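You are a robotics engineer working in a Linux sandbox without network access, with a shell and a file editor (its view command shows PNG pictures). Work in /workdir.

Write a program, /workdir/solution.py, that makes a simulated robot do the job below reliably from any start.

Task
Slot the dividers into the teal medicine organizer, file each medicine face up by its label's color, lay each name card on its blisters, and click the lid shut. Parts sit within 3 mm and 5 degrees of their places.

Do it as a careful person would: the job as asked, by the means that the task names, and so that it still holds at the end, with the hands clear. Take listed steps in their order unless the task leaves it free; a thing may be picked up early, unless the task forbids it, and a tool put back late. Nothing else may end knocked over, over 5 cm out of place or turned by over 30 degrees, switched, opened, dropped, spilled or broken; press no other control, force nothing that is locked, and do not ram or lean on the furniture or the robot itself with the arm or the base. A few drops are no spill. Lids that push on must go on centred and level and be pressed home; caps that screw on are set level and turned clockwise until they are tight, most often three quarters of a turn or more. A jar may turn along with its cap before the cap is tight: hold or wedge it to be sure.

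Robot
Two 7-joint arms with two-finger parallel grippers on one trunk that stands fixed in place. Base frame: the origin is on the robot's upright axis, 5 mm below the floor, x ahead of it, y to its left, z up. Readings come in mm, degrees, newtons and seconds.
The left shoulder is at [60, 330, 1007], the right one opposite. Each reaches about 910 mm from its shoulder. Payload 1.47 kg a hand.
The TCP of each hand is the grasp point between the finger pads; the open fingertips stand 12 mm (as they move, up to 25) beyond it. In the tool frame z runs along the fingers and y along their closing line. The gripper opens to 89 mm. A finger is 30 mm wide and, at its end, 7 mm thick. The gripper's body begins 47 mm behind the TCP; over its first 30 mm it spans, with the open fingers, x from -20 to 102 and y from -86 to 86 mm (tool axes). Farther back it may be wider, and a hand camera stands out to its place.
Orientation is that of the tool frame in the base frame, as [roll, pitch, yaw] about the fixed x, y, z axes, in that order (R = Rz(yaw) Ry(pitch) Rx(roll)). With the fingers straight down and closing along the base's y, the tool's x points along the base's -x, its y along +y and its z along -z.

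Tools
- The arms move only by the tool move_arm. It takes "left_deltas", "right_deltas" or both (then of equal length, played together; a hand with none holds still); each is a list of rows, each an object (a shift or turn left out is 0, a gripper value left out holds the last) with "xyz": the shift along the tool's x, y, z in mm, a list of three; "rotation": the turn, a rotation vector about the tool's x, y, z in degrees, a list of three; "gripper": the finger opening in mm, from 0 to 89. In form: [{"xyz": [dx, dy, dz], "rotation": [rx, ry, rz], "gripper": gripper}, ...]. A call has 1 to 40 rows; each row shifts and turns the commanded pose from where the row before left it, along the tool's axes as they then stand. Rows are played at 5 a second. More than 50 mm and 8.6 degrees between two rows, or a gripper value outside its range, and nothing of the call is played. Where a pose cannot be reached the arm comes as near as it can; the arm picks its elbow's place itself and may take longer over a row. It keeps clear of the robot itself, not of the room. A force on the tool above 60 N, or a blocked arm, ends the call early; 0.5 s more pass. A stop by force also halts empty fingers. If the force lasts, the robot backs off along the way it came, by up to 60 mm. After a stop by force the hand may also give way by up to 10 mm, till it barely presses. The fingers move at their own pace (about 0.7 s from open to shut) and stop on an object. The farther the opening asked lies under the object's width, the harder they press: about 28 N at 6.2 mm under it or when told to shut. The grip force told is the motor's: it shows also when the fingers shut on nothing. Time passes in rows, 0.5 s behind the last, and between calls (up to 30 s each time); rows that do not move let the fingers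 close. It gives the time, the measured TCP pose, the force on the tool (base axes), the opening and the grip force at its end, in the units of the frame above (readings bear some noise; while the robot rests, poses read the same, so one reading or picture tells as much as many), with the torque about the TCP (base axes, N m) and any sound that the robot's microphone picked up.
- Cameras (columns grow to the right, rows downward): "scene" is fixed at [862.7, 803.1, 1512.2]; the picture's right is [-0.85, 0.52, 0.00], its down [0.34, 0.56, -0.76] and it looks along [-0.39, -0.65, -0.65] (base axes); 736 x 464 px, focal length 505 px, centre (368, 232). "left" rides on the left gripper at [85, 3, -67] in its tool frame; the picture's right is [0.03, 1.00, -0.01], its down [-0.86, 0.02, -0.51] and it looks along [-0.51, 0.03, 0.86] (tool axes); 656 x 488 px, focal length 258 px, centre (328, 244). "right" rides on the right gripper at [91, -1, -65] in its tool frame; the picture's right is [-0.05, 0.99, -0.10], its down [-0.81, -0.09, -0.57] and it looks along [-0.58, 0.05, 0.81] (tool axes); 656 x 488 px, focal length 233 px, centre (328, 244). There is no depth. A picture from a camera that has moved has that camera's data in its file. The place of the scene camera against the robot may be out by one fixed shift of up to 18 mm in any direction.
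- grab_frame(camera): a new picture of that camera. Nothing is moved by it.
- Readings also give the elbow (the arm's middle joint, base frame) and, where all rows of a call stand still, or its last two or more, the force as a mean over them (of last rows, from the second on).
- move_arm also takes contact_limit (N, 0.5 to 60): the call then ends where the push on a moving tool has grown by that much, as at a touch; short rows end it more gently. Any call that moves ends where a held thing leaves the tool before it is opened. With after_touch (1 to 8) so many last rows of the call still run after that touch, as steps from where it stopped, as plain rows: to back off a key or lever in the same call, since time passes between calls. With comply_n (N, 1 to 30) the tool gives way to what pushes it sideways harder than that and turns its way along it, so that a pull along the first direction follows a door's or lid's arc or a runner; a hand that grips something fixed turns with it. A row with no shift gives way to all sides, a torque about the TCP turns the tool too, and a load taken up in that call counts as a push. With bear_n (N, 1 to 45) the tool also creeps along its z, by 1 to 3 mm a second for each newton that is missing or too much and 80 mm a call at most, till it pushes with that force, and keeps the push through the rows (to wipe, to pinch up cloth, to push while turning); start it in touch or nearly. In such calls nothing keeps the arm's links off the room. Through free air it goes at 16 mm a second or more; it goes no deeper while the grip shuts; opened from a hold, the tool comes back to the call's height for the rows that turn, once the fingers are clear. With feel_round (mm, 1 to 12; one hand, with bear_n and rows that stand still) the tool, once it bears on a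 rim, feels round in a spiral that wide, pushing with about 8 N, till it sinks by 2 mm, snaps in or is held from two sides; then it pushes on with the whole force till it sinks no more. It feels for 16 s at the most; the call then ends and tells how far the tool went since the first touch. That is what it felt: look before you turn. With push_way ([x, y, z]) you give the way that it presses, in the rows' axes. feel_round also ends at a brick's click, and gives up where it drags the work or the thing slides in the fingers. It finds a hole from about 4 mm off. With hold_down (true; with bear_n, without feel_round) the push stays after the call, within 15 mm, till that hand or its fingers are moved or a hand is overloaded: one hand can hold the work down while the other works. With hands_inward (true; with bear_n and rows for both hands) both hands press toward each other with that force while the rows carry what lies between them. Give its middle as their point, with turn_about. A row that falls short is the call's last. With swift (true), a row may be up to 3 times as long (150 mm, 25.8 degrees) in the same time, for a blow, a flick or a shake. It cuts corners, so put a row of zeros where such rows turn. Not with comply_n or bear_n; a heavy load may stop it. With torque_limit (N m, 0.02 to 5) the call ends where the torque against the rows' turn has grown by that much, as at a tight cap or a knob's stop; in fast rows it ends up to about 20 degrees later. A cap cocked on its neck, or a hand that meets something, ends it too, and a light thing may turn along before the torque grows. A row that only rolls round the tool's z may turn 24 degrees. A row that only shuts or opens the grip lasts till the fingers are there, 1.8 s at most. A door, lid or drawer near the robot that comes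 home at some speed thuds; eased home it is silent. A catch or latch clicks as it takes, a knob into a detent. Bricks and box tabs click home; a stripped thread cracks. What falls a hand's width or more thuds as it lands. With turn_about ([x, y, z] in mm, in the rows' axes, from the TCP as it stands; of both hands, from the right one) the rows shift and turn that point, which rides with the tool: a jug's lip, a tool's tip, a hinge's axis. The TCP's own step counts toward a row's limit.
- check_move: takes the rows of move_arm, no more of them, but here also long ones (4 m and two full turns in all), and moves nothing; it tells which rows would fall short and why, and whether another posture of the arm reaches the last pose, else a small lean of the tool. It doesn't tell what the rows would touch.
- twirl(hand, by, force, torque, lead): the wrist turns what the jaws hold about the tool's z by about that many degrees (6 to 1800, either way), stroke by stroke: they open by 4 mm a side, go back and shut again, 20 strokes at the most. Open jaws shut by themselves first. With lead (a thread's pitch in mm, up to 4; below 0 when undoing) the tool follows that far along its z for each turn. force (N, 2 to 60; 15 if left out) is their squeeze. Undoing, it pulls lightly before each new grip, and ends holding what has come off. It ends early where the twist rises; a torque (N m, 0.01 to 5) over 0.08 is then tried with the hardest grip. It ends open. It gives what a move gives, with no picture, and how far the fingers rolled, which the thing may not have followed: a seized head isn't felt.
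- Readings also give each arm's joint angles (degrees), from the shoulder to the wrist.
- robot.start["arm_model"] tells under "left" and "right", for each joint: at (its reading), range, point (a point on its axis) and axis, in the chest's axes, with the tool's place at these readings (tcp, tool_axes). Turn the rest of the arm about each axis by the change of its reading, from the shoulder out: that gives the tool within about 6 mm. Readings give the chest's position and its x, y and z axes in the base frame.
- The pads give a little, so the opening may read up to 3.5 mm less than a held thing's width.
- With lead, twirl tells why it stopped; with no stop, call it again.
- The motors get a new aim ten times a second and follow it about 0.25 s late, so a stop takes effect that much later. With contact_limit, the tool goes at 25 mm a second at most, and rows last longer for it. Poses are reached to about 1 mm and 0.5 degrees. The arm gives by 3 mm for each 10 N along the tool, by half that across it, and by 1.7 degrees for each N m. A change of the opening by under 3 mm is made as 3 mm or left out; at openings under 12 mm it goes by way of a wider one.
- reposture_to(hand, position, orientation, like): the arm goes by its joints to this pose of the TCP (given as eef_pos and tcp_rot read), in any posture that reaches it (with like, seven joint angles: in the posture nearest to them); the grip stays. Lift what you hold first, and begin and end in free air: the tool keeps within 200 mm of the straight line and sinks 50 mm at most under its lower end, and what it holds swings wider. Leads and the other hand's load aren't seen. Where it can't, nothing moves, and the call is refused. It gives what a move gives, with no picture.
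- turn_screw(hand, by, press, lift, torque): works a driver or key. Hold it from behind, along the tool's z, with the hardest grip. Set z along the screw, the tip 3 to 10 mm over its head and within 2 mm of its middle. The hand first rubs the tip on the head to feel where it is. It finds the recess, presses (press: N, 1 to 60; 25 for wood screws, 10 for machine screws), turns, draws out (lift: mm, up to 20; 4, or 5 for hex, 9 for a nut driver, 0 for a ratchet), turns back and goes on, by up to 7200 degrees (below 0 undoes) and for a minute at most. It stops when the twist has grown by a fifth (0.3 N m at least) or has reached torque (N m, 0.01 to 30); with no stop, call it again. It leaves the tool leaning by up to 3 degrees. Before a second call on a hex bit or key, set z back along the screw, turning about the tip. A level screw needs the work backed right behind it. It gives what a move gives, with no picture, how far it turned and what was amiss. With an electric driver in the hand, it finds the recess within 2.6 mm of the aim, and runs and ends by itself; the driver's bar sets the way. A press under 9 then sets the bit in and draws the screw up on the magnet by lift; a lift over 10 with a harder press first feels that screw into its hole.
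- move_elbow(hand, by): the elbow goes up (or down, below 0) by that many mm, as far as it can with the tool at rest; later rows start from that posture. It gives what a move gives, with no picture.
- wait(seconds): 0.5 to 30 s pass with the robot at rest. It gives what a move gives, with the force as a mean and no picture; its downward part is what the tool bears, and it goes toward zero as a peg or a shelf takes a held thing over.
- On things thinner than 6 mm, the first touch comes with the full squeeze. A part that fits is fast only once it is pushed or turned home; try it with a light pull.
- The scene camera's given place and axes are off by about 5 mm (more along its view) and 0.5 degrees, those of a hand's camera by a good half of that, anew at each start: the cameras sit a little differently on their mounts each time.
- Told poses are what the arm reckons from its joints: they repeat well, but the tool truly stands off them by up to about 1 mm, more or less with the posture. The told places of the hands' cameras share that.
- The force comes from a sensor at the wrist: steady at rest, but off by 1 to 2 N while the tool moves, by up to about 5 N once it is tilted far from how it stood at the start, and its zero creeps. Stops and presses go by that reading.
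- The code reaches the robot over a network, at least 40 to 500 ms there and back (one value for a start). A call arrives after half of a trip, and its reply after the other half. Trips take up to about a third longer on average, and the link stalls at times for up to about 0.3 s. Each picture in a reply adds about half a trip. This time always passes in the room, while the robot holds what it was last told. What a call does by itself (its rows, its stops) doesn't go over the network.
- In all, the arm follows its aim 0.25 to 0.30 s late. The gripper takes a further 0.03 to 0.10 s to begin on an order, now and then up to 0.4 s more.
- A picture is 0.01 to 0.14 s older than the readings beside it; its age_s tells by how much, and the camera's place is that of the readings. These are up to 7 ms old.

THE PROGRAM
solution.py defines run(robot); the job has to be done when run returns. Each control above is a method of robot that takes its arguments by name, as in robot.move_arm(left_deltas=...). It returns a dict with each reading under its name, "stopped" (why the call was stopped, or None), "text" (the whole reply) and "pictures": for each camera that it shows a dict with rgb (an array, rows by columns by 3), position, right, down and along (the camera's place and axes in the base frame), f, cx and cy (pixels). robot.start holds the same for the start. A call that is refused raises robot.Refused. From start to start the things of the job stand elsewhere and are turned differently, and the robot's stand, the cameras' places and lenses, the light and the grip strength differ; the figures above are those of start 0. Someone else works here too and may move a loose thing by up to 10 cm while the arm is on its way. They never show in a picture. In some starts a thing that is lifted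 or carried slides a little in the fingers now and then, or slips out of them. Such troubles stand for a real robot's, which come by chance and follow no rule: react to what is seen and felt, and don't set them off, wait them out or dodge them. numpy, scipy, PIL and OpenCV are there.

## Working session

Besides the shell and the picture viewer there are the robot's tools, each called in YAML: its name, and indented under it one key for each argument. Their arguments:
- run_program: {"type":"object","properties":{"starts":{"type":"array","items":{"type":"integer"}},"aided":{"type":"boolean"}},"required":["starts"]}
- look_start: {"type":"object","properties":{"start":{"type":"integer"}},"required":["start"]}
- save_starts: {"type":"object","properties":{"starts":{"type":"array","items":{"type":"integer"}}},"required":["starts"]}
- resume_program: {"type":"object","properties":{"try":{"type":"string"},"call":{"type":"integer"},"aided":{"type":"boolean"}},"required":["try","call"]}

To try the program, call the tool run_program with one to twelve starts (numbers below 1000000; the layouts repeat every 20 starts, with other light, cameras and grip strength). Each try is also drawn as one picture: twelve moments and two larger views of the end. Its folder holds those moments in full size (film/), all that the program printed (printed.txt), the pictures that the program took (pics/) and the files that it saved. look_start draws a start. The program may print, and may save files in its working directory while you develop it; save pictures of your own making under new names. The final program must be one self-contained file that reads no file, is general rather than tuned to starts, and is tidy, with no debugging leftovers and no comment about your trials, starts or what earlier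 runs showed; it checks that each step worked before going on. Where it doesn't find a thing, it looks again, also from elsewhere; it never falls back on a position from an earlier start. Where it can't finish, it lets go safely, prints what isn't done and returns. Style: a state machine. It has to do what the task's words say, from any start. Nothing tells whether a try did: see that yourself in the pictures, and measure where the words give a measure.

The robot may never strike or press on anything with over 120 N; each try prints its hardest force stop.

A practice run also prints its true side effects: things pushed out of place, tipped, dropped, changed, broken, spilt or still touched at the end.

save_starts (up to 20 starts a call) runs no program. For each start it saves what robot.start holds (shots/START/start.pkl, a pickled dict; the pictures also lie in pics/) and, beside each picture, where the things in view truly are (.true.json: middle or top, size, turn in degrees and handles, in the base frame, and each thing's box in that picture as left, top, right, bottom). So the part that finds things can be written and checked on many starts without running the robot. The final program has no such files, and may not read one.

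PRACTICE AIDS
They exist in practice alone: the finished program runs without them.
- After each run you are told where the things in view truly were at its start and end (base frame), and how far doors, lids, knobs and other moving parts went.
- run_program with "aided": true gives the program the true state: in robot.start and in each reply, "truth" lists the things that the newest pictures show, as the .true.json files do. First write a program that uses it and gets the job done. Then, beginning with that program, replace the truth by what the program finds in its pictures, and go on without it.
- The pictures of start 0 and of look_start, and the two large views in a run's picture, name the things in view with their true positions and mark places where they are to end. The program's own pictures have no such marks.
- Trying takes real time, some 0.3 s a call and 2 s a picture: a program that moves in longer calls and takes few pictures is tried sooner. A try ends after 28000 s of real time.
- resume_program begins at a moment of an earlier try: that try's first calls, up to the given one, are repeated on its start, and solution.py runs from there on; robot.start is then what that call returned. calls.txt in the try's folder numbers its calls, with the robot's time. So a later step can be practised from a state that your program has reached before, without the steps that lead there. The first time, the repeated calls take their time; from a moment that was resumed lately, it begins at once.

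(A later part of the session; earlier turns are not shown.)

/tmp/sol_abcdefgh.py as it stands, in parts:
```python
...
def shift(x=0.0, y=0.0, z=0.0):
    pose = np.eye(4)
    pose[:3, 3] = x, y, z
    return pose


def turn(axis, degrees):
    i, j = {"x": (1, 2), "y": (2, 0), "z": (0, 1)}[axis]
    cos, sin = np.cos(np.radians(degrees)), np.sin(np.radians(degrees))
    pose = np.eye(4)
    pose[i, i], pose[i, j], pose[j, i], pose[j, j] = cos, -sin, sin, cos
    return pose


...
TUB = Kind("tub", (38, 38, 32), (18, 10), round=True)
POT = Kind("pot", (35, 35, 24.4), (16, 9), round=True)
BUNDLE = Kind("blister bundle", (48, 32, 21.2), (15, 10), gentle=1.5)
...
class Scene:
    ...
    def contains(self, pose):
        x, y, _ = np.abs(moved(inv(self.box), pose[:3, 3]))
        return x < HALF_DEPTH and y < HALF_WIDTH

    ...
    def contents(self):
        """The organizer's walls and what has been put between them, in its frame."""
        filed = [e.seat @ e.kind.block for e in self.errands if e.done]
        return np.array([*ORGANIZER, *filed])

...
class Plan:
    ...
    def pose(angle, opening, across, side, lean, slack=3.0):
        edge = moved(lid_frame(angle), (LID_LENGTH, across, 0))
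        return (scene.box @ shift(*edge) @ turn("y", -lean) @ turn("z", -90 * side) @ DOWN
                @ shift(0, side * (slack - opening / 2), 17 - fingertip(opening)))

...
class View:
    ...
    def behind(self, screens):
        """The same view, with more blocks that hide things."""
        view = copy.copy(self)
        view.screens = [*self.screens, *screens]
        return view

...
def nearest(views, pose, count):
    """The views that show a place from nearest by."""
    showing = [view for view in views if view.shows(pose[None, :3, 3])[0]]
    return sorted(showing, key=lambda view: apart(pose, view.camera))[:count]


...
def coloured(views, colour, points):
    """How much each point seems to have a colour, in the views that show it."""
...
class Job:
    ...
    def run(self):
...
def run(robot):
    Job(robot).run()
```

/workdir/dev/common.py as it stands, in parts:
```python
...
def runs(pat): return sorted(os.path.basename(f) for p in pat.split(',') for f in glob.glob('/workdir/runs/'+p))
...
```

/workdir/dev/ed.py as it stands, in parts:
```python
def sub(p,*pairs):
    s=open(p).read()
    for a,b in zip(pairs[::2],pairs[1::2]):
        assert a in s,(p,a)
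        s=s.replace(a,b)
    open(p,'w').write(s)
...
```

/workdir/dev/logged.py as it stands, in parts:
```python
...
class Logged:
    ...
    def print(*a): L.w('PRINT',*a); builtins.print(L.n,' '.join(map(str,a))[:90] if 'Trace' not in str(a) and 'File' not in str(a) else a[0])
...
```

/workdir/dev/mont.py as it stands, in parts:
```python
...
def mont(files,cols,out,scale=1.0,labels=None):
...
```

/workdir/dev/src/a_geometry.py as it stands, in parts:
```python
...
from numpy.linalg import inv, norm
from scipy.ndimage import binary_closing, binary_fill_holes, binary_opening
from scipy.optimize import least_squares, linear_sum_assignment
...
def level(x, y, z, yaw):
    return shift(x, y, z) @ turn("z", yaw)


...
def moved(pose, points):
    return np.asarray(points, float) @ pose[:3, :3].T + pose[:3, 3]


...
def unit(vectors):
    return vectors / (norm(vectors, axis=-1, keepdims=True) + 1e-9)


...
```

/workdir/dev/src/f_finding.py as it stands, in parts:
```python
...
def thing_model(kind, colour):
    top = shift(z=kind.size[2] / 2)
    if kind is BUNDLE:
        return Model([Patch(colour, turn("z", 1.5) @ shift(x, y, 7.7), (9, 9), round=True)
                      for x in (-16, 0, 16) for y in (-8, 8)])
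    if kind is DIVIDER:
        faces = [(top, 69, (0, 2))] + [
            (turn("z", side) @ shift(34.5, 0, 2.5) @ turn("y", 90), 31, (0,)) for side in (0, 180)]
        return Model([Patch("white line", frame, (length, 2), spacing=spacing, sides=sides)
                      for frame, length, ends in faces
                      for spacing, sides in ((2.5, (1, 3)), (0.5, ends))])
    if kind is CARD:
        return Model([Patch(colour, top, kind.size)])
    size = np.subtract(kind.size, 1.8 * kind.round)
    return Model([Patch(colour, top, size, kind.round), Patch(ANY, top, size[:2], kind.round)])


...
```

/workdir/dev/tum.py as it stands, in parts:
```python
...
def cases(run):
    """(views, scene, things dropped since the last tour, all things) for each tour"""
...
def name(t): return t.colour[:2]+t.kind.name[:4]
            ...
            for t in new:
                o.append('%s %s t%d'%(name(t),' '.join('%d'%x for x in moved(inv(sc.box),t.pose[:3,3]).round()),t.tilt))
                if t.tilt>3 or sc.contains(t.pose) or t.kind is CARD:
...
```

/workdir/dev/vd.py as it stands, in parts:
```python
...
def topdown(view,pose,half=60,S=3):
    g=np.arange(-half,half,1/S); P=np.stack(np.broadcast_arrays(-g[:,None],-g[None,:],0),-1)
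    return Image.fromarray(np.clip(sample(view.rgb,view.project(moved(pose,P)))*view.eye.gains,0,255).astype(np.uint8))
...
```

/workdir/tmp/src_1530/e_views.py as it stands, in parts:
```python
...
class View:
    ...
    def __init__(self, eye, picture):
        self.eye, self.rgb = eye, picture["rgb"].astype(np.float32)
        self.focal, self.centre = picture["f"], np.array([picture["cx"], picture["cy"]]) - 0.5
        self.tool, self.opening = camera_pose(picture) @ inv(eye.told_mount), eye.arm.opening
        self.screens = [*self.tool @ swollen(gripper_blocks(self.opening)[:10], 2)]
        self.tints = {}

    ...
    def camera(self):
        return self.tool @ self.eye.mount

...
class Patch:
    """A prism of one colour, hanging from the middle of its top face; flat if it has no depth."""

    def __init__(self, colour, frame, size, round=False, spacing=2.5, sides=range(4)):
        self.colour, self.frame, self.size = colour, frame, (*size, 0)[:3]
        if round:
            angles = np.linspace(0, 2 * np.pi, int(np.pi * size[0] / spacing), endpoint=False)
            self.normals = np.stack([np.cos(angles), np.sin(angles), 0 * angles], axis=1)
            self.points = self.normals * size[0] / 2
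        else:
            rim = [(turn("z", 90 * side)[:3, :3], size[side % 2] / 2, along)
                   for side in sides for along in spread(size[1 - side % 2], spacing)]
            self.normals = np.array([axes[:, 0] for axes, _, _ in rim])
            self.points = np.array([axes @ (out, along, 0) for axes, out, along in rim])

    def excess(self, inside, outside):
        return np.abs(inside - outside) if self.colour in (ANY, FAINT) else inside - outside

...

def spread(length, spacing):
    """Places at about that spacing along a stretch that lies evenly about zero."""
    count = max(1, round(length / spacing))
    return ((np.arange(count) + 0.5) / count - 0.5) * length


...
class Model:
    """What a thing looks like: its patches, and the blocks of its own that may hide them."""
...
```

View /workdir/tmp/m.png

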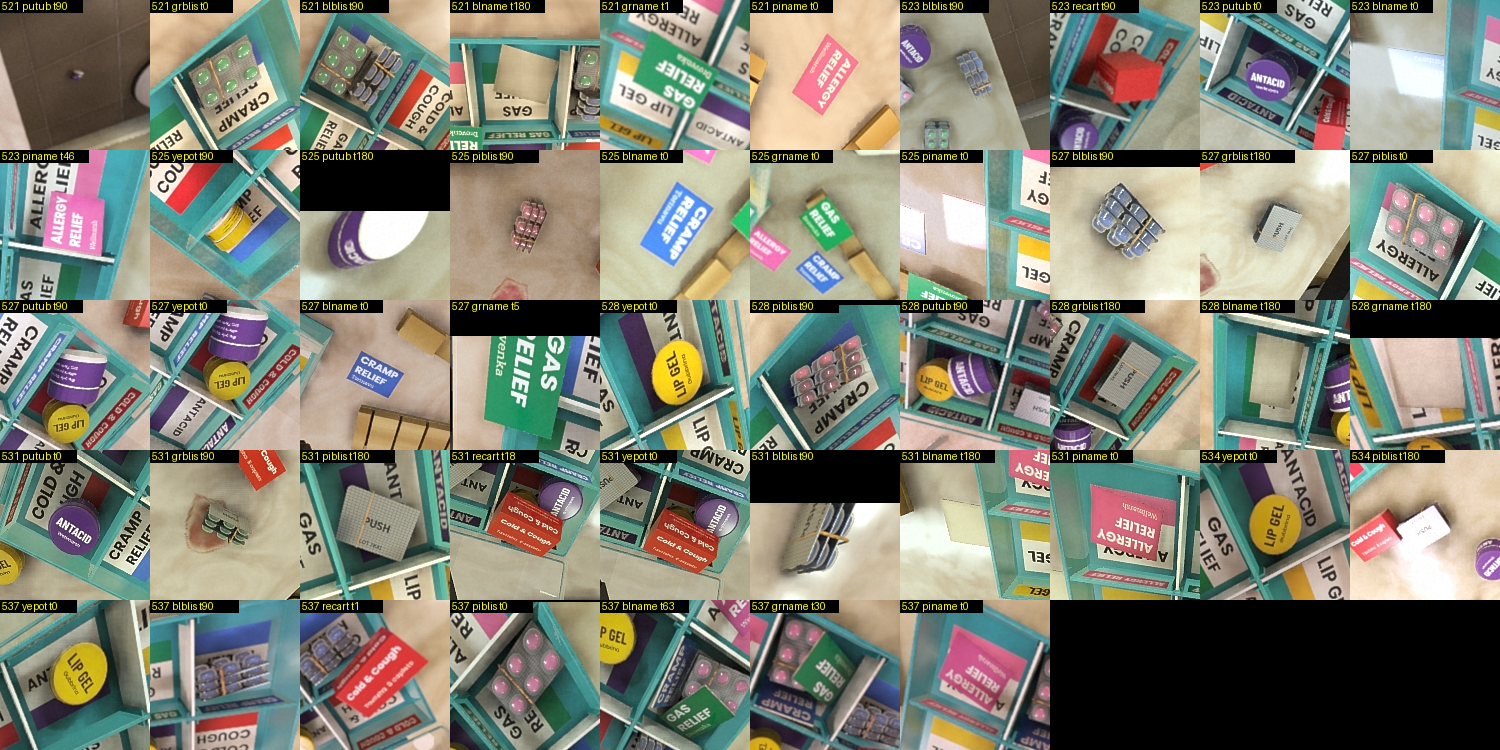

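```bash
cd /workdir/dev && cp -r src ../tmp/src_1700
cat > p1.py <<'E'
from tum import *
def sides(kind):
    """top, bottom, long sides, ends"""
    for frame in [turn("x", a) for a in (0, 180, 90, 270)] + [turn("y", a) for a in (90, 270)]:
        size = np.abs(kind.size @ frame[:3, :3]).round(3)
        if min(size[:2]) > 5: yield frame @ shift(z=size[2] / 2), size
def one(run):
    ims=[]
    for V,sc,new,U in cases(run):
        V=[v.behind(sc.box@sc.contents()) for v in V]
        for t in new:
            z=t.pose[2,3]-sc.counter
            if t.tilt<80 or z<-5: continue
            top=2*z-4*sc.contains(t.pose)
            if t.kind.round and t.tilt<100: top=z
            g=np.arange(-48,48,1.); P=np.stack(np.broadcast_arrays(-g[:,None],-g[None,:],top-z),-1).reshape(-1,3)+t.pose[:3,3]
            row=[np.array(topdown(v,shift(*t.pose[:3,3])@shift(z=top-z),48,1)) for v in nearest(V,t.pose,1)]
            for c in ((t.colour,'blank') if t.tilt<100 else ('white','blank')):
                row.append(np.repeat(np.uint8(255*coloured(V,c,P)).reshape(96,96,1),3,2))
            ims.append((Image.fromarray(np.hstack(row)),'%s %s t%d'%(run[9:],name(t),t.tilt)))
    return ims
I=sum(Pool(2).map(one,runs('029_*')),[]); mont([i[0] for i in I],4,'/workdir/tmp/m.png',1.3,[i[1] for i in I])
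E
python3 p1.py
```

```text
(no output)
```

View /workdir/tmp/m.png

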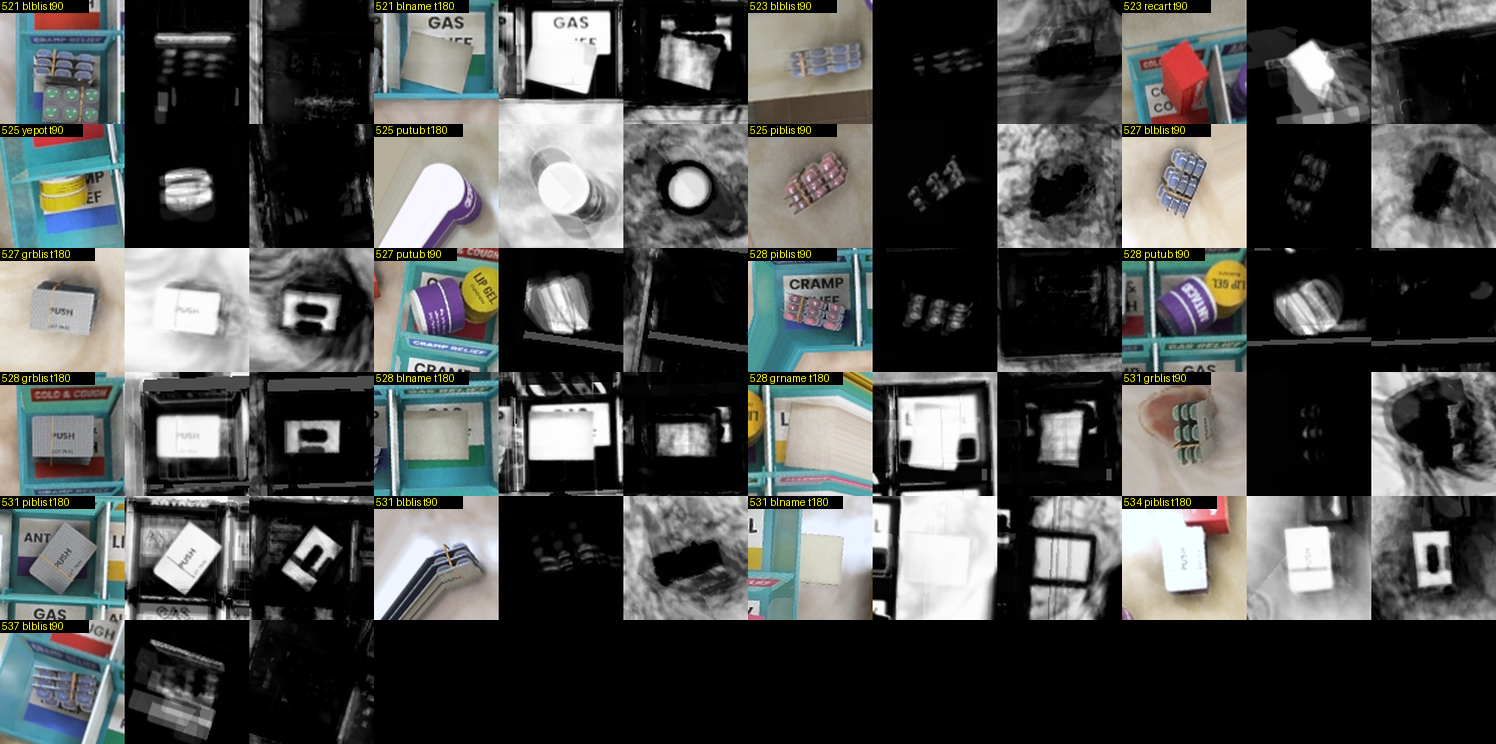

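```bash
cd /workdir/dev && python3 - <<'E'
from ed import *
sub('src/e_views.py','''    def __init__(self, colour, frame, size, round=False, spacing=2.5, sides=range(4)):
''','''    def __init__(self, colour, frame, size, round=False, spacing=2.5, sides=range(4)):
''','''    def excess(self, inside, outside):''','''    def repeated(self, xs, ys):
        offsets = [(x, y, 0) for x in xs for y in ys]
        self.points = np.concatenate([self.points + offset for offset in offsets])
        self.normals = np.tile(self.normals, (len(offsets), 1))
        return self

    def excess(self, inside, outside):''',
'''def spread(length, spacing):''','''class Barrel(Patch):
    """The silhouette of a cylinder about its own middle, from whichever side."""

    def outline(self, eye):
        rims = np.concatenate([self.points + (0, 0, end * self.size[2] / 2) for end in (-1, 1)])
        seen = (rims - eye) @ null_space([eye]) / ((rims - eye) @ unit(eye))[:, None]
        ring = rims[cv2.convexHull(np.float32(1000 * seen), returnPoints=False)[:, 0]]
        points, along = np.swapaxes([((a + b) / 2 + step * unit(b - a), unit(b - a))
                                     for a, b in zip(ring, np.roll(ring, 1, axis=0))
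                                     for step in spread(norm(b - a), 2.5)], 0, 1)
        across = unit(np.cross(along, points - eye))
        return np.array([points, across * np.sign((across * points).sum(axis=1))[:, None], along])


def spread(length, spacing):''')
sub('src/a_geometry.py','from scipy.ndimage import','from scipy.linalg import null_space\nfrom scipy.ndimage import')
sub('src/f_finding.py','''        return Model([Patch(colour, turn("z", 1.5) @ shift(x, y, 7.7), (9, 9), round=True)
                      for x in (-16, 0, 16) for y in (-8, 8)])
''','''        pill = Patch(colour, level(0, 0, 7.7, 1.5), (9, 9), round=True)
        return Model([pill.repeated((-16, 0, 16), (-8, 8))])
''')
E
cat > p1.py <<'E'
from tum import *
ims=[]
for run,c,k in (('029_start528','pink',BUNDLE),('029_start527','blue',BUNDLE),('029_start527','purple',TUB),('029_start525','yellow',POT)):
    for V,sc,new,U in cases(run):
        for t in new:
            if t.colour==c and t.kind is k:
                z=11 if k is BUNDLE else k.size[0]/2
                for v in sorted(nearest(V,t.pose,5),key=lambda v:-unit(v.camera[:3,3]-t.pose[:3,3])[2])[:1]:
                    im=np.array(topdown(v,t.pose@shift(z=z),30,6)); im[::30,::30]=(255,255,0); im[178:182,178:182]=(255,0,0); ims.append(Image.fromarray(im)); print(moved(inv(t.pose),v.camera[:3,3]))
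mont(ims,4,'/workdir/tmp/m.png',1)
E
python3 p1.py
```

```text
[-48.19   4.87 190.67]
[-53.02 -71.07 225.98]
[-84.41  14.59 187.9 ]
[-79.3   29.58 226.68]
```

View /workdir/tmp/m.png

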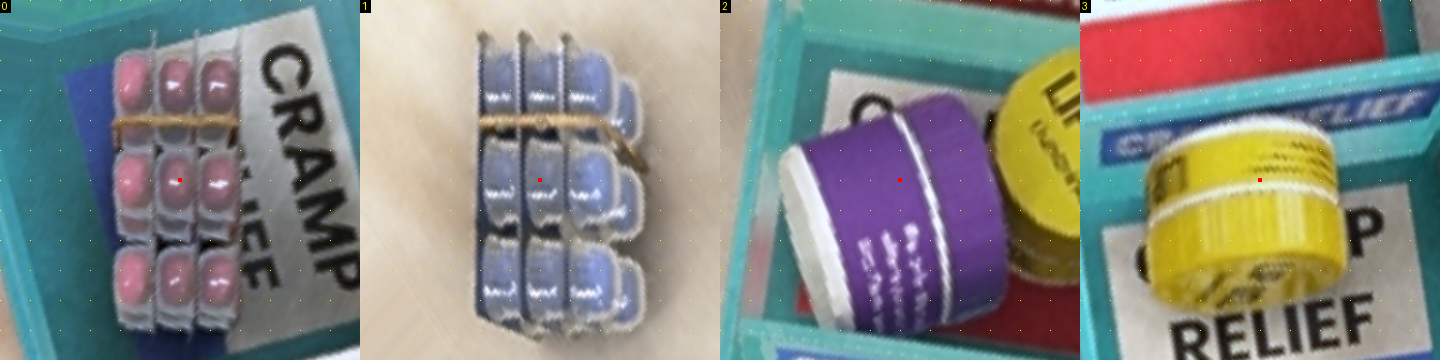

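```bash
cd /workdir && wc -l dev/src/* && diff -r tmp/src_1700 dev/src | head -120
```

```text
  112 dev/src/a_geometry.py
  184 dev/src/b_parts.py
  143 dev/src/c_arm.py
  314 dev/src/d_planner.py
  317 dev/src/e_views.py
  226 dev/src/f_finding.py
  119 dev/src/g_fallen.py
  551 dev/src/h_job.py
 1966 total
diff -r tmp/src_1700/a_geometry.py dev/src/a_geometry.py
17a18
> from scipy.linalg import null_space
diff -r tmp/src_1700/e_views.py dev/src/e_views.py
129a130,135
>     def repeated(self, xs, ys):
>         offsets = [(x, y, 0) for x in xs for y in ys]
>         self.points = np.concatenate([self.points + offset for offset in offsets])
>         self.normals = np.tile(self.normals, (len(offsets), 1))
>         return self
> 
140a147,160
> 
> 
> class Barrel(Patch):
>     """The silhouette of a cylinder about its own middle, from whichever side."""
> 
>     def outline(self, eye):
>         rims = np.concatenate([self.points + (0, 0, end * self.size[2] / 2) for end in (-1, 1)])
>         seen = (rims - eye) @ null_space([eye]) / ((rims - eye) @ unit(eye))[:, None]
>         ring = rims[cv2.convexHull(np.float32(1000 * seen), returnPoints=False)[:, 0]]
>         points, along = np.swapaxes([((a + b) / 2 + step * unit(b - a), unit(b - a))
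>                                      for a, b in zip(ring, np.roll(ring, 1, axis=0))
>                                      for step in spread(norm(b - a), 2.5)], 0, 1)
>         across = unit(np.cross(along, points - eye))
>         return np.array([points, across * np.sign((across * points).sum(axis=1))[:, None], along])
diff -r tmp/src_1700/f_finding.py dev/src/f_finding.py
41,42c41,42
<         return Model([Patch(colour, turn("z", 1.5) @ shift(x, y, 7.7), (9, 9), round=True)
<                       for x in (-16, 0, 16) for y in (-8, 8)])
---
>         pill = Patch(colour, level(0, 0, 7.7, 1.5), (9, 9), round=True)
>         return Model([pill.repeated((-16, 0, 16), (-8, 8))])
```

```bash
cd /workdir && python3 dev/build.py abcdefgh && cat dev/src/a_geometry.py dev/src/b_parts.py dev/src/c_arm.py
```

```text
1966 lines
"""Fill the teal medicine organizer: dividers, medicines, name cards, then the lid.

Lengths are in mm, angles in degrees, forces in N; a pose is a 4 x 4 matrix.
The organizer's own frame lies on the counter under its middle, with x toward
the hinge and y along the rows of compartments.
"""
import collections
import contextlib
import copy
import enum
import functools
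import itertools
from dataclasses import dataclass, field, replace

import cv2
import numpy as np
from numpy.linalg import inv, norm
from scipy.linalg import null_space
from scipy.ndimage import binary_closing, binary_fill_holes, binary_opening
from scipy.optimize import least_squares, linear_sum_assignment
from scipy.signal import fftconvolve
from scipy.spatial.transform import Rotation


# --------------------------------------------------------------------------
# Geometry
# --------------------------------------------------------------------------

def shift(x=0.0, y=0.0, z=0.0):
    pose = np.eye(4)
    pose[:3, 3] = x, y, z
    return pose


def turn(axis, degrees):
    i, j = {"x": (1, 2), "y": (2, 0), "z": (0, 1)}[axis]
    cos, sin = np.cos(np.radians(degrees)), np.sin(np.radians(degrees))
    pose = np.eye(4)
    pose[i, i], pose[i, j], pose[j, i], pose[j, j] = cos, -sin, sin, cos
    return pose


def spin(vector):
    """The turn that a rotation vector in degrees stands for."""
    pose = np.eye(4)
    pose[:3, :3] = cv2.Rodrigues(np.radians(np.asarray(vector, float)))[0]
    return pose


def spin_of(pose):
    return Rotation.from_matrix(pose[:3, :3]).as_rotvec(degrees=True)


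def level(x, y, z, yaw):
    return shift(x, y, z) @ turn("z", yaw)


def heading(pose):
    return np.degrees(np.arctan2(pose[1, 0], pose[0, 0]))


def tilt(pose):
    return np.degrees(np.arccos(np.clip(pose[2, 2], -1, 1)))


def moved(pose, points):
    return np.asarray(points, float) @ pose[:3, :3].T + pose[:3, 3]


def apart(first, second):
    return norm(first[:3, 3] - second[:3, 3])


def askew(first, second):
    return norm(spin_of(inv(first) @ second))


def wrap(angle, period=360.0):
    return (angle + period / 2) % period - period / 2


def unit(vectors):
    return vectors / (norm(vectors, axis=-1, keepdims=True) + 1e-9)


def block(xs, ys, zs):
    """A cuboid, as the matrix that maps the cube from -1 to 1 onto it."""
    spans = np.array([xs, ys, zs], float)
    return shift(*spans.mean(axis=1)) @ np.diag([*np.ptp(spans, axis=1) / 2, 1])


def swollen(blocks, margin):
    blocks = np.array(blocks)
    blocks[..., :3, :3] *= 1 + margin / norm(blocks[..., :3, :3], axis=-2, keepdims=True)
    return blocks


def clearance(movers, obstacles, enough=25.0):
    """The least gap between two sets of cuboids, by their separating axes."""
    movers = movers.reshape(-1, 4, 4)
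    offsets = obstacles[None, :, :3, 3] - movers[:, None, :3, 3]
    radii = [norm(blocks[:, :3, :3], axis=(1, 2)) for blocks in (movers, obstacles)]
    i, j = np.nonzero(norm(offsets, axis=-1) - radii[0][:, None] - radii[1] < enough)
    ours, theirs = movers[i, :3, :3].swapaxes(1, 2), obstacles[j, :3, :3].swapaxes(1, 2)
    edges = np.concatenate([ours, theirs], axis=1)
    crosses = np.cross(ours[:, :, None], theirs[:, None]).reshape(-1, 9, 3)
    axes = unit(np.concatenate([edges, crosses + 1e-3], axis=1))    # parallel edges: any axis
    gaps = (np.abs(axes @ offsets[i, j][:, :, None])[..., 0]
            - np.abs(axes @ edges.swapaxes(1, 2)).sum(axis=-1))
    return gaps.max(axis=1).min(initial=enough)


# --------------------------------------------------------------------------
# The things of the job, and the gripper
# --------------------------------------------------------------------------

@dataclass(frozen=True)
class Kind:
    """A sort of thing. Its frame is at its middle; it is gripped across its y."""
    name: str
    size: tuple
    bites: tuple = ()   # how far the fingertips may go below its top, best first
    gentle: float = 0   # the grip force that is enough for it, if it is delicate
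    round: bool = False
    rests: tuple = (0,)  # how high above the counter it may be found lying
    seat_height: float = 4.0    # the same, once it is filed

    @property
    def block(self):
        return np.diag([*np.divide(self.size, 2), 1])

    @property
    def broadside(self):
        """A frame in it whose z is its least extent, and its size in that frame."""
        frame = turn("x", 90 * (self.size[1] < self.size[2]))
        return frame, np.abs(self.size @ frame[:3, :3]).round(3)

    @property
    def spins(self):
        """Turns about its upright axis that leave its shape as it is."""
        return range(0, 360, 15 if self.round else 180)


DIVIDER = Kind("divider", (69, 2, 36), (20, 14), rests=(5, 0))
CARTON = Kind("carton", (54, 32, 24), (16, 9), gentle=1.5)
TUB = Kind("tub", (38, 38, 32), (18, 10), round=True)
POT = Kind("pot", (35, 35, 24.4), (16, 9), round=True)
BUNDLE = Kind("blister bundle", (48, 32, 21.2), (15, 10), gentle=1.5)
CARD = Kind("name card", (50, 38, 1.5), (8, 5), gentle=1.2, rests=(14, 0), seat_height=25.2)
HOLDER = Kind("divider holder", (128, 60, 15))

MEDICINES = {"red": CARTON, "purple": TUB, "yellow": POT,
             "blue": BUNDLE, "green": BUNDLE, "pink": BUNDLE}

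HALF_DEPTH, HALF_WIDTH, RIM, WALL, FLOOR = 75.0, 115.0, 42.0, 2.0, 4.0
ROWS, COLUMNS, SLOTS = (-36.7, 36.7), (-75.4, 0.0, 75.4), (-37.7, 37.7)
HINGE = shift(76.5, 0, 43)
LID_LENGTH, LID_TOP = 156.0, 45.0

ORGANIZER = np.array(
    [block((x - WALL / 2, x + WALL / 2), (-HALF_WIDTH, HALF_WIDTH), (0, RIM))
     for x in (WALL / 2 - HALF_DEPTH, 0, HALF_DEPTH - WALL / 2)]
    + [block((-HALF_DEPTH, HALF_DEPTH), (s * HALF_WIDTH, s * (HALF_WIDTH - WALL)), (0, RIM))
       for s in (-1, 1)])
RIBS = np.array([block(xs, (y - 4.2, y + 4.2), (0, RIM))       # in pairs, they form the slots
                 for xs in ((-73, -69), (-5.2, 5.2), (69, 73)) for y in SLOTS])
DOWN = turn("y", 180)


def lid_frame(angle):
    """In the organizer's frame: x from the hinge to the lid's edge, z to its inside."""
    return HINGE @ turn("y", angle - 180)


def fingertip(opening):
    """How far the fingertips stand beyond the tool's point."""
    return np.interp(opening, (0, 10, 20, 35, 50, 70, 89), (25, 25.5, 25.5, 24.9, 23.3, 19, 12.6))


PADS = [0, 4]   # among the gripper's blocks


@functools.cache
def gripper_blocks(opening):
    """Of each finger the pad, back, link and knuckle; then the body, the wrist and the camera."""
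    gap, tip = opening / 2, fingertip(opening)
    knuckle = np.array([0, np.interp(opening, (0, 40, 89), (51, 69, 86)),
                        np.interp(opening, (0, 40, 89), (-36, -45, -70))])
    link = knuckle - (0, gap + 14, tip - 38)
    finger = np.array([
        block((-15, 15), (gap, gap + 7), (tip - 37, tip)),
        block((-9, 9), (gap + 7, gap + 15), (tip - 45, tip - 8)),
        shift(*knuckle) @ turn("x", np.degrees(np.arctan2(link[2], link[1])))
        @ block((-8, 8), (-norm(link), 0), (-14, 0)),
        block((-8, 8), (40, knuckle[1]), (knuckle[2] - 30, knuckle[2]))])
    body = [block((-22, 30), (-52, 52), (-80, -45)),
            block((-38, 38), (-52, 52), (-150, -80)),
            block((-42, 42), (-42, 42), (-290, -150)),
            block((-56, -32), (-16, 16), (-115, -77)),
            block((74, 114), (-16, 16), (-95, -60)),
            block((37, 90), (-13, 13), (-125, -85))]
    return np.concatenate([finger, turn("z", 180) @ finger, body])


@dataclass(eq=False)
class Thing:
    kind: Kind
    colour: str
    pose: np.ndarray

    @property
    def block(self):
        return self.pose @ self.kind.block

    @property
    def fallen(self):
        return tilt(self.pose) > 15


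@dataclass(eq=False)
class Errand:
    """One thing to be brought to its seat, a pose in the organizer's frame."""
    kind: Kind
    colour: str
    seat: np.ndarray
    stage: int
    tries: int = 0
    refusals: int = 0
    placings: int = 0
    set_down: bool = False
    done: bool = False

    def __str__(self):
        return f"{self.colour} {self.kind.name}"

    def wants(self, thing):
        return (thing.kind, thing.colour) == (self.kind, self.colour)


def list_errands(labels):
    """The dividers, then the medicines by their labels' colours, then the cards on the blisters."""
    errands = [Errand(DIVIDER, "white", shift(x, y, FLOOR + DIVIDER.size[2] / 2), 0)
               for x in ROWS[::-1] for y in SLOTS[::-1]]
    for colour, kind in MEDICINES.items():
        floor = level(*labels[colour], FLOOR, -90)
        errands.append(Errand(kind, colour, floor @ shift(z=kind.size[2] / 2), 1))
        if kind is BUNDLE:
            errands.append(Errand(CARD, colour, floor @ shift(z=kind.size[2] + CARD.size[2] / 2), 2))
    return sorted(errands, key=lambda errand: errand.stage)


@dataclass
class Scene:
    """What is known of the counter: the organizer, its lid, the loose things, the errands."""
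    box: np.ndarray = None
    lid: float = 120.0
    labels: dict = field(default_factory=dict)
    things: list = field(default_factory=list)
    errands: list = field(default_factory=list)
    shunned: list = field(default_factory=list)     # poses of the tool at which a grip failed

    @property
    def counter(self):
        return self.box[2, 3]

    def loose(self, kind):
        return [thing for thing in self.things if thing.kind is kind]

    def contains(self, pose):
        x, y, _ = np.abs(moved(inv(self.box), pose[:3, 3]))
        return x < HALF_DEPTH and y < HALF_WIDTH

    def astray(self, thing):
        """Whether a thing has fallen, or is a divider that stands on its edge outside the holder."""
        return thing.fallen or (thing.kind is DIVIDER and thing.pose[2, 3] < self.counter + 20.5)

    def offset(self, pose, errand):
        """How far a pose is off an errand's seat, and by what angle."""
        error = inv(self.box @ errand.seat) @ pose
        yaw = 0 if errand.kind.round else wrap(heading(error), 180 if errand.kind is DIVIDER else 90)
        return max(norm(error[:2, 3]), abs(error[2, 3])), max(tilt(error), abs(yaw))

    def contents(self):
        """The organizer's walls and what has been put between them, in its frame."""
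        filed = [e.seat @ e.kind.block for e in self.errands if e.done]
        return np.array([*ORGANIZER, *filed])

    def obstacles(self, but=None, lid=True):
        fixed = [*self.contents(), *RIBS, block((-900, 900), (-900, 900), (-50, -2))]
        if lid:
            fixed.append(lid_frame(self.lid)
                         @ block((0, LID_LENGTH + 8), (-HALF_WIDTH - 3, HALF_WIDTH + 3), (-4, 4)))
        loose = [thing.block for thing in self.things if thing is not but]
        return np.array([*(self.box @ np.array(fixed)), *loose])


# --------------------------------------------------------------------------
# The arms
# --------------------------------------------------------------------------

SLIPPED = "left the tool"   # in the reason for a stop


class Setback(Exception):
    """A step did not work; the job goes on from what is then seen."""


class Arm:
    """One arm with its gripper. Every move starts from the measured pose."""

    UPPER, FORE, HAND, OFFSET = 297.7, 351.2, 247.0, 76.0
    REACH = 644.0       # of the wrist from the shoulder
    DEAD_ZONE = 12.0    # of the last joint, to either side of the camera facing the shoulder

    def __init__(self, robot, name):
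        self.robot, self.name = robot, name
        self.side = 1 if name == "left" else -1
        self.shoulder = np.add(robot.start["chest position"],
                               robot.start["arm_model"][name]["point"][0])
        self.clicks = 0
        self.read(robot.start)

    def read(self, reply):
        self.pose = shift(*reply[self.name + "_eef_pos"])
        self.pose[:3, :3] = Rotation.from_euler(
            "xyz", reply[self.name + "_tcp_rot"], degrees=True).as_matrix()
        self.opening = reply[self.name + "_opening"]
        self.squeeze = reply[self.name + "_gripper_force"]
        self.joints = reply[self.name + "_joint angles"]
        self.support = reply[self.name + "_force"][2]
        self.clicks += "click" in reply.get("text", "")

    def posture(self, pose):
        """With the elbow up: the wrist's distance, and the last joint's turn from 0 to 360."""
        along = pose[:3, 2]
        flange = pose[:3, 3] - self.HAND * along - self.shoulder
        forearm = unit(flange * (1, 1, 0))
        for _ in range(3):
            outward = unit(forearm - (forearm @ along) * along)
            wrist = flange - self.OFFSET * outward
            reach = norm(wrist)
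            bend = (reach ** 2 + self.FORE ** 2 - self.UPPER ** 2) / (2 * reach * self.FORE)
            slope = np.arcsin(wrist[2] / reach) - np.arccos(min(bend, 1)) - np.radians(12.75)
            forearm = np.cos(slope) * unit(wrist * (1, 1, 0)) + (0, 0, np.sin(slope))
        x, y, _ = -outward @ pose[:3, :3]
        return reach, self.side * np.degrees(np.arctan2(y, x)) % 360

    def strain(self, pose):
        """A cost that grows toward the arm's limits and is infinite beyond them."""
        reach, twist = self.posture(pose)
        margin = min(twist, 360 - twist)
        if not 165 < reach < self.REACH or margin < self.DEAD_ZONE:
            return np.inf
        return (max(0, reach - 615) / 8) ** 2 + (max(0, 215 - reach) / 15) ** 2 \
            + (max(0, 30 - margin) / 5) ** 2

    def azimuth(self, point):
        return np.degrees(np.arctan2(point[1] - self.shoulder[1], point[0] - self.shoulder[0]))

    def pose_at(self, stance):
        """A stance is the tool's point, its twist against the shoulder and its lean."""
        yaw = self.azimuth(stance) + self.side * stance[3]
        return shift(*stance[:3]) @ spin((*stance[4:], 0)) @ turn("z", yaw) @ DOWN

    def stance_of(self, pose, twist=None):
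        axis = np.cross((0, 0, -1), pose[:3, 2])
        lean = unit(axis) * np.degrees(np.arctan2(norm(axis), -pose[2, 2]))
        twist = self.posture(pose)[1] if twist is None else twist
        yaw = heading(spin(-lean) @ pose @ DOWN)
        twist += wrap(self.side * (yaw - self.azimuth(pose[:3, 3])) - twist)
        return np.array([*pose[:3, 3], twist, *lean[:2]])

    @property
    def stance(self):
        return self.stance_of(self.pose, self.joints[6] + 180)

    @property
    def winding(self):
        """How far the joints have strayed from the plain posture with the elbow up."""
        swing = self.joints[0] + self.side * self.azimuth(self.pose[:3, 3])
        return max(abs(swing), abs(self.joints[2]), abs(self.joints[4]))

    def play(self, rows, **options):
        """Plays rows; tells why they were stopped, if they were."""
        for first in range(0, len(rows), 40):
            reply = self.robot.move_arm(**{self.name + "_deltas": rows[first:first + 40]}, **options)
            self.read(reply)
            if reply["stopped"]:
                break
        return reply["stopped"]

    def follow(self, path, opening=None, step=48.0, rest=0, **options):
        rows, here = [], self.pose
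        for pose in path:
            way, rotation = pose[:3, 3] - here[:3, 3], spin_of(inv(here) @ pose)
            count = int(max(norm(way) / step, norm(rotation) / 8.4)) + 1
            for i in range(count):
                axes = (here @ spin(rotation * i / count))[:3, :3]
                rows.append({"xyz": (way @ axes / count).tolist(),
                             "rotation": (rotation / count).tolist()})
            here = pose
        if opening is not None:
            rows[0]["gripper"] = float(opening)
        return self.play(rows + [{"xyz": [0, 0, 0]}] * rest, **options)

    def feel(self, path, limit, step=5.0, opening=None):
        """Follows a path slowly, till the tool is stopped near its end or twice at one place."""
        for attempt in range(5):
            before = self.pose
            stopped = self.follow(path, opening, step, contact_limit=limit)
            rest = apart(self.pose, path[-1])
            if (not stopped or SLIPPED in stopped or rest < 4
                    or (attempt and apart(before, self.pose) < 2.5)):
                break
            path = [pose for pose in path if apart(pose, path[-1]) < rest]
            step = min(step, 2.5)
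        return stopped

    def unwind(self, pose):
        """Goes to a pose by the joints, if it can, into the plain posture with the elbow up."""
        angles = Rotation.from_matrix(pose[:3, :3]).as_euler("xyz", degrees=True)
        like = -self.side * self.azimuth(pose[:3, 3]), -35, 0, 125, 0, 90, self.posture(pose)[1] - 180
        with contextlib.suppress(self.robot.Refused):
            self.read(self.robot.reposture_to(hand=self.name, position=pose[:3, 3].tolist(),
                                              orientation=angles.tolist(), like=list(map(float, like))))

    def push(self, distance):
        """Creeps along the tool's axis, whatever it meets."""
        count = int(abs(distance)) + 1
        return self.play([{"xyz": [0, 0, float(distance / count)]}] * count + [{"xyz": [0, 0, 0]}])

    def grip(self, *openings):
        self.play([{"gripper": float(opening)} for opening in openings] + [{"xyz": [0, 0, 0]}])

    def pinches(self, width):
        """Whether the fingers press on something of that width."""
        return self.squeeze >= 1 and abs(self.opening - width) < min(3, 0.6 * width)
```

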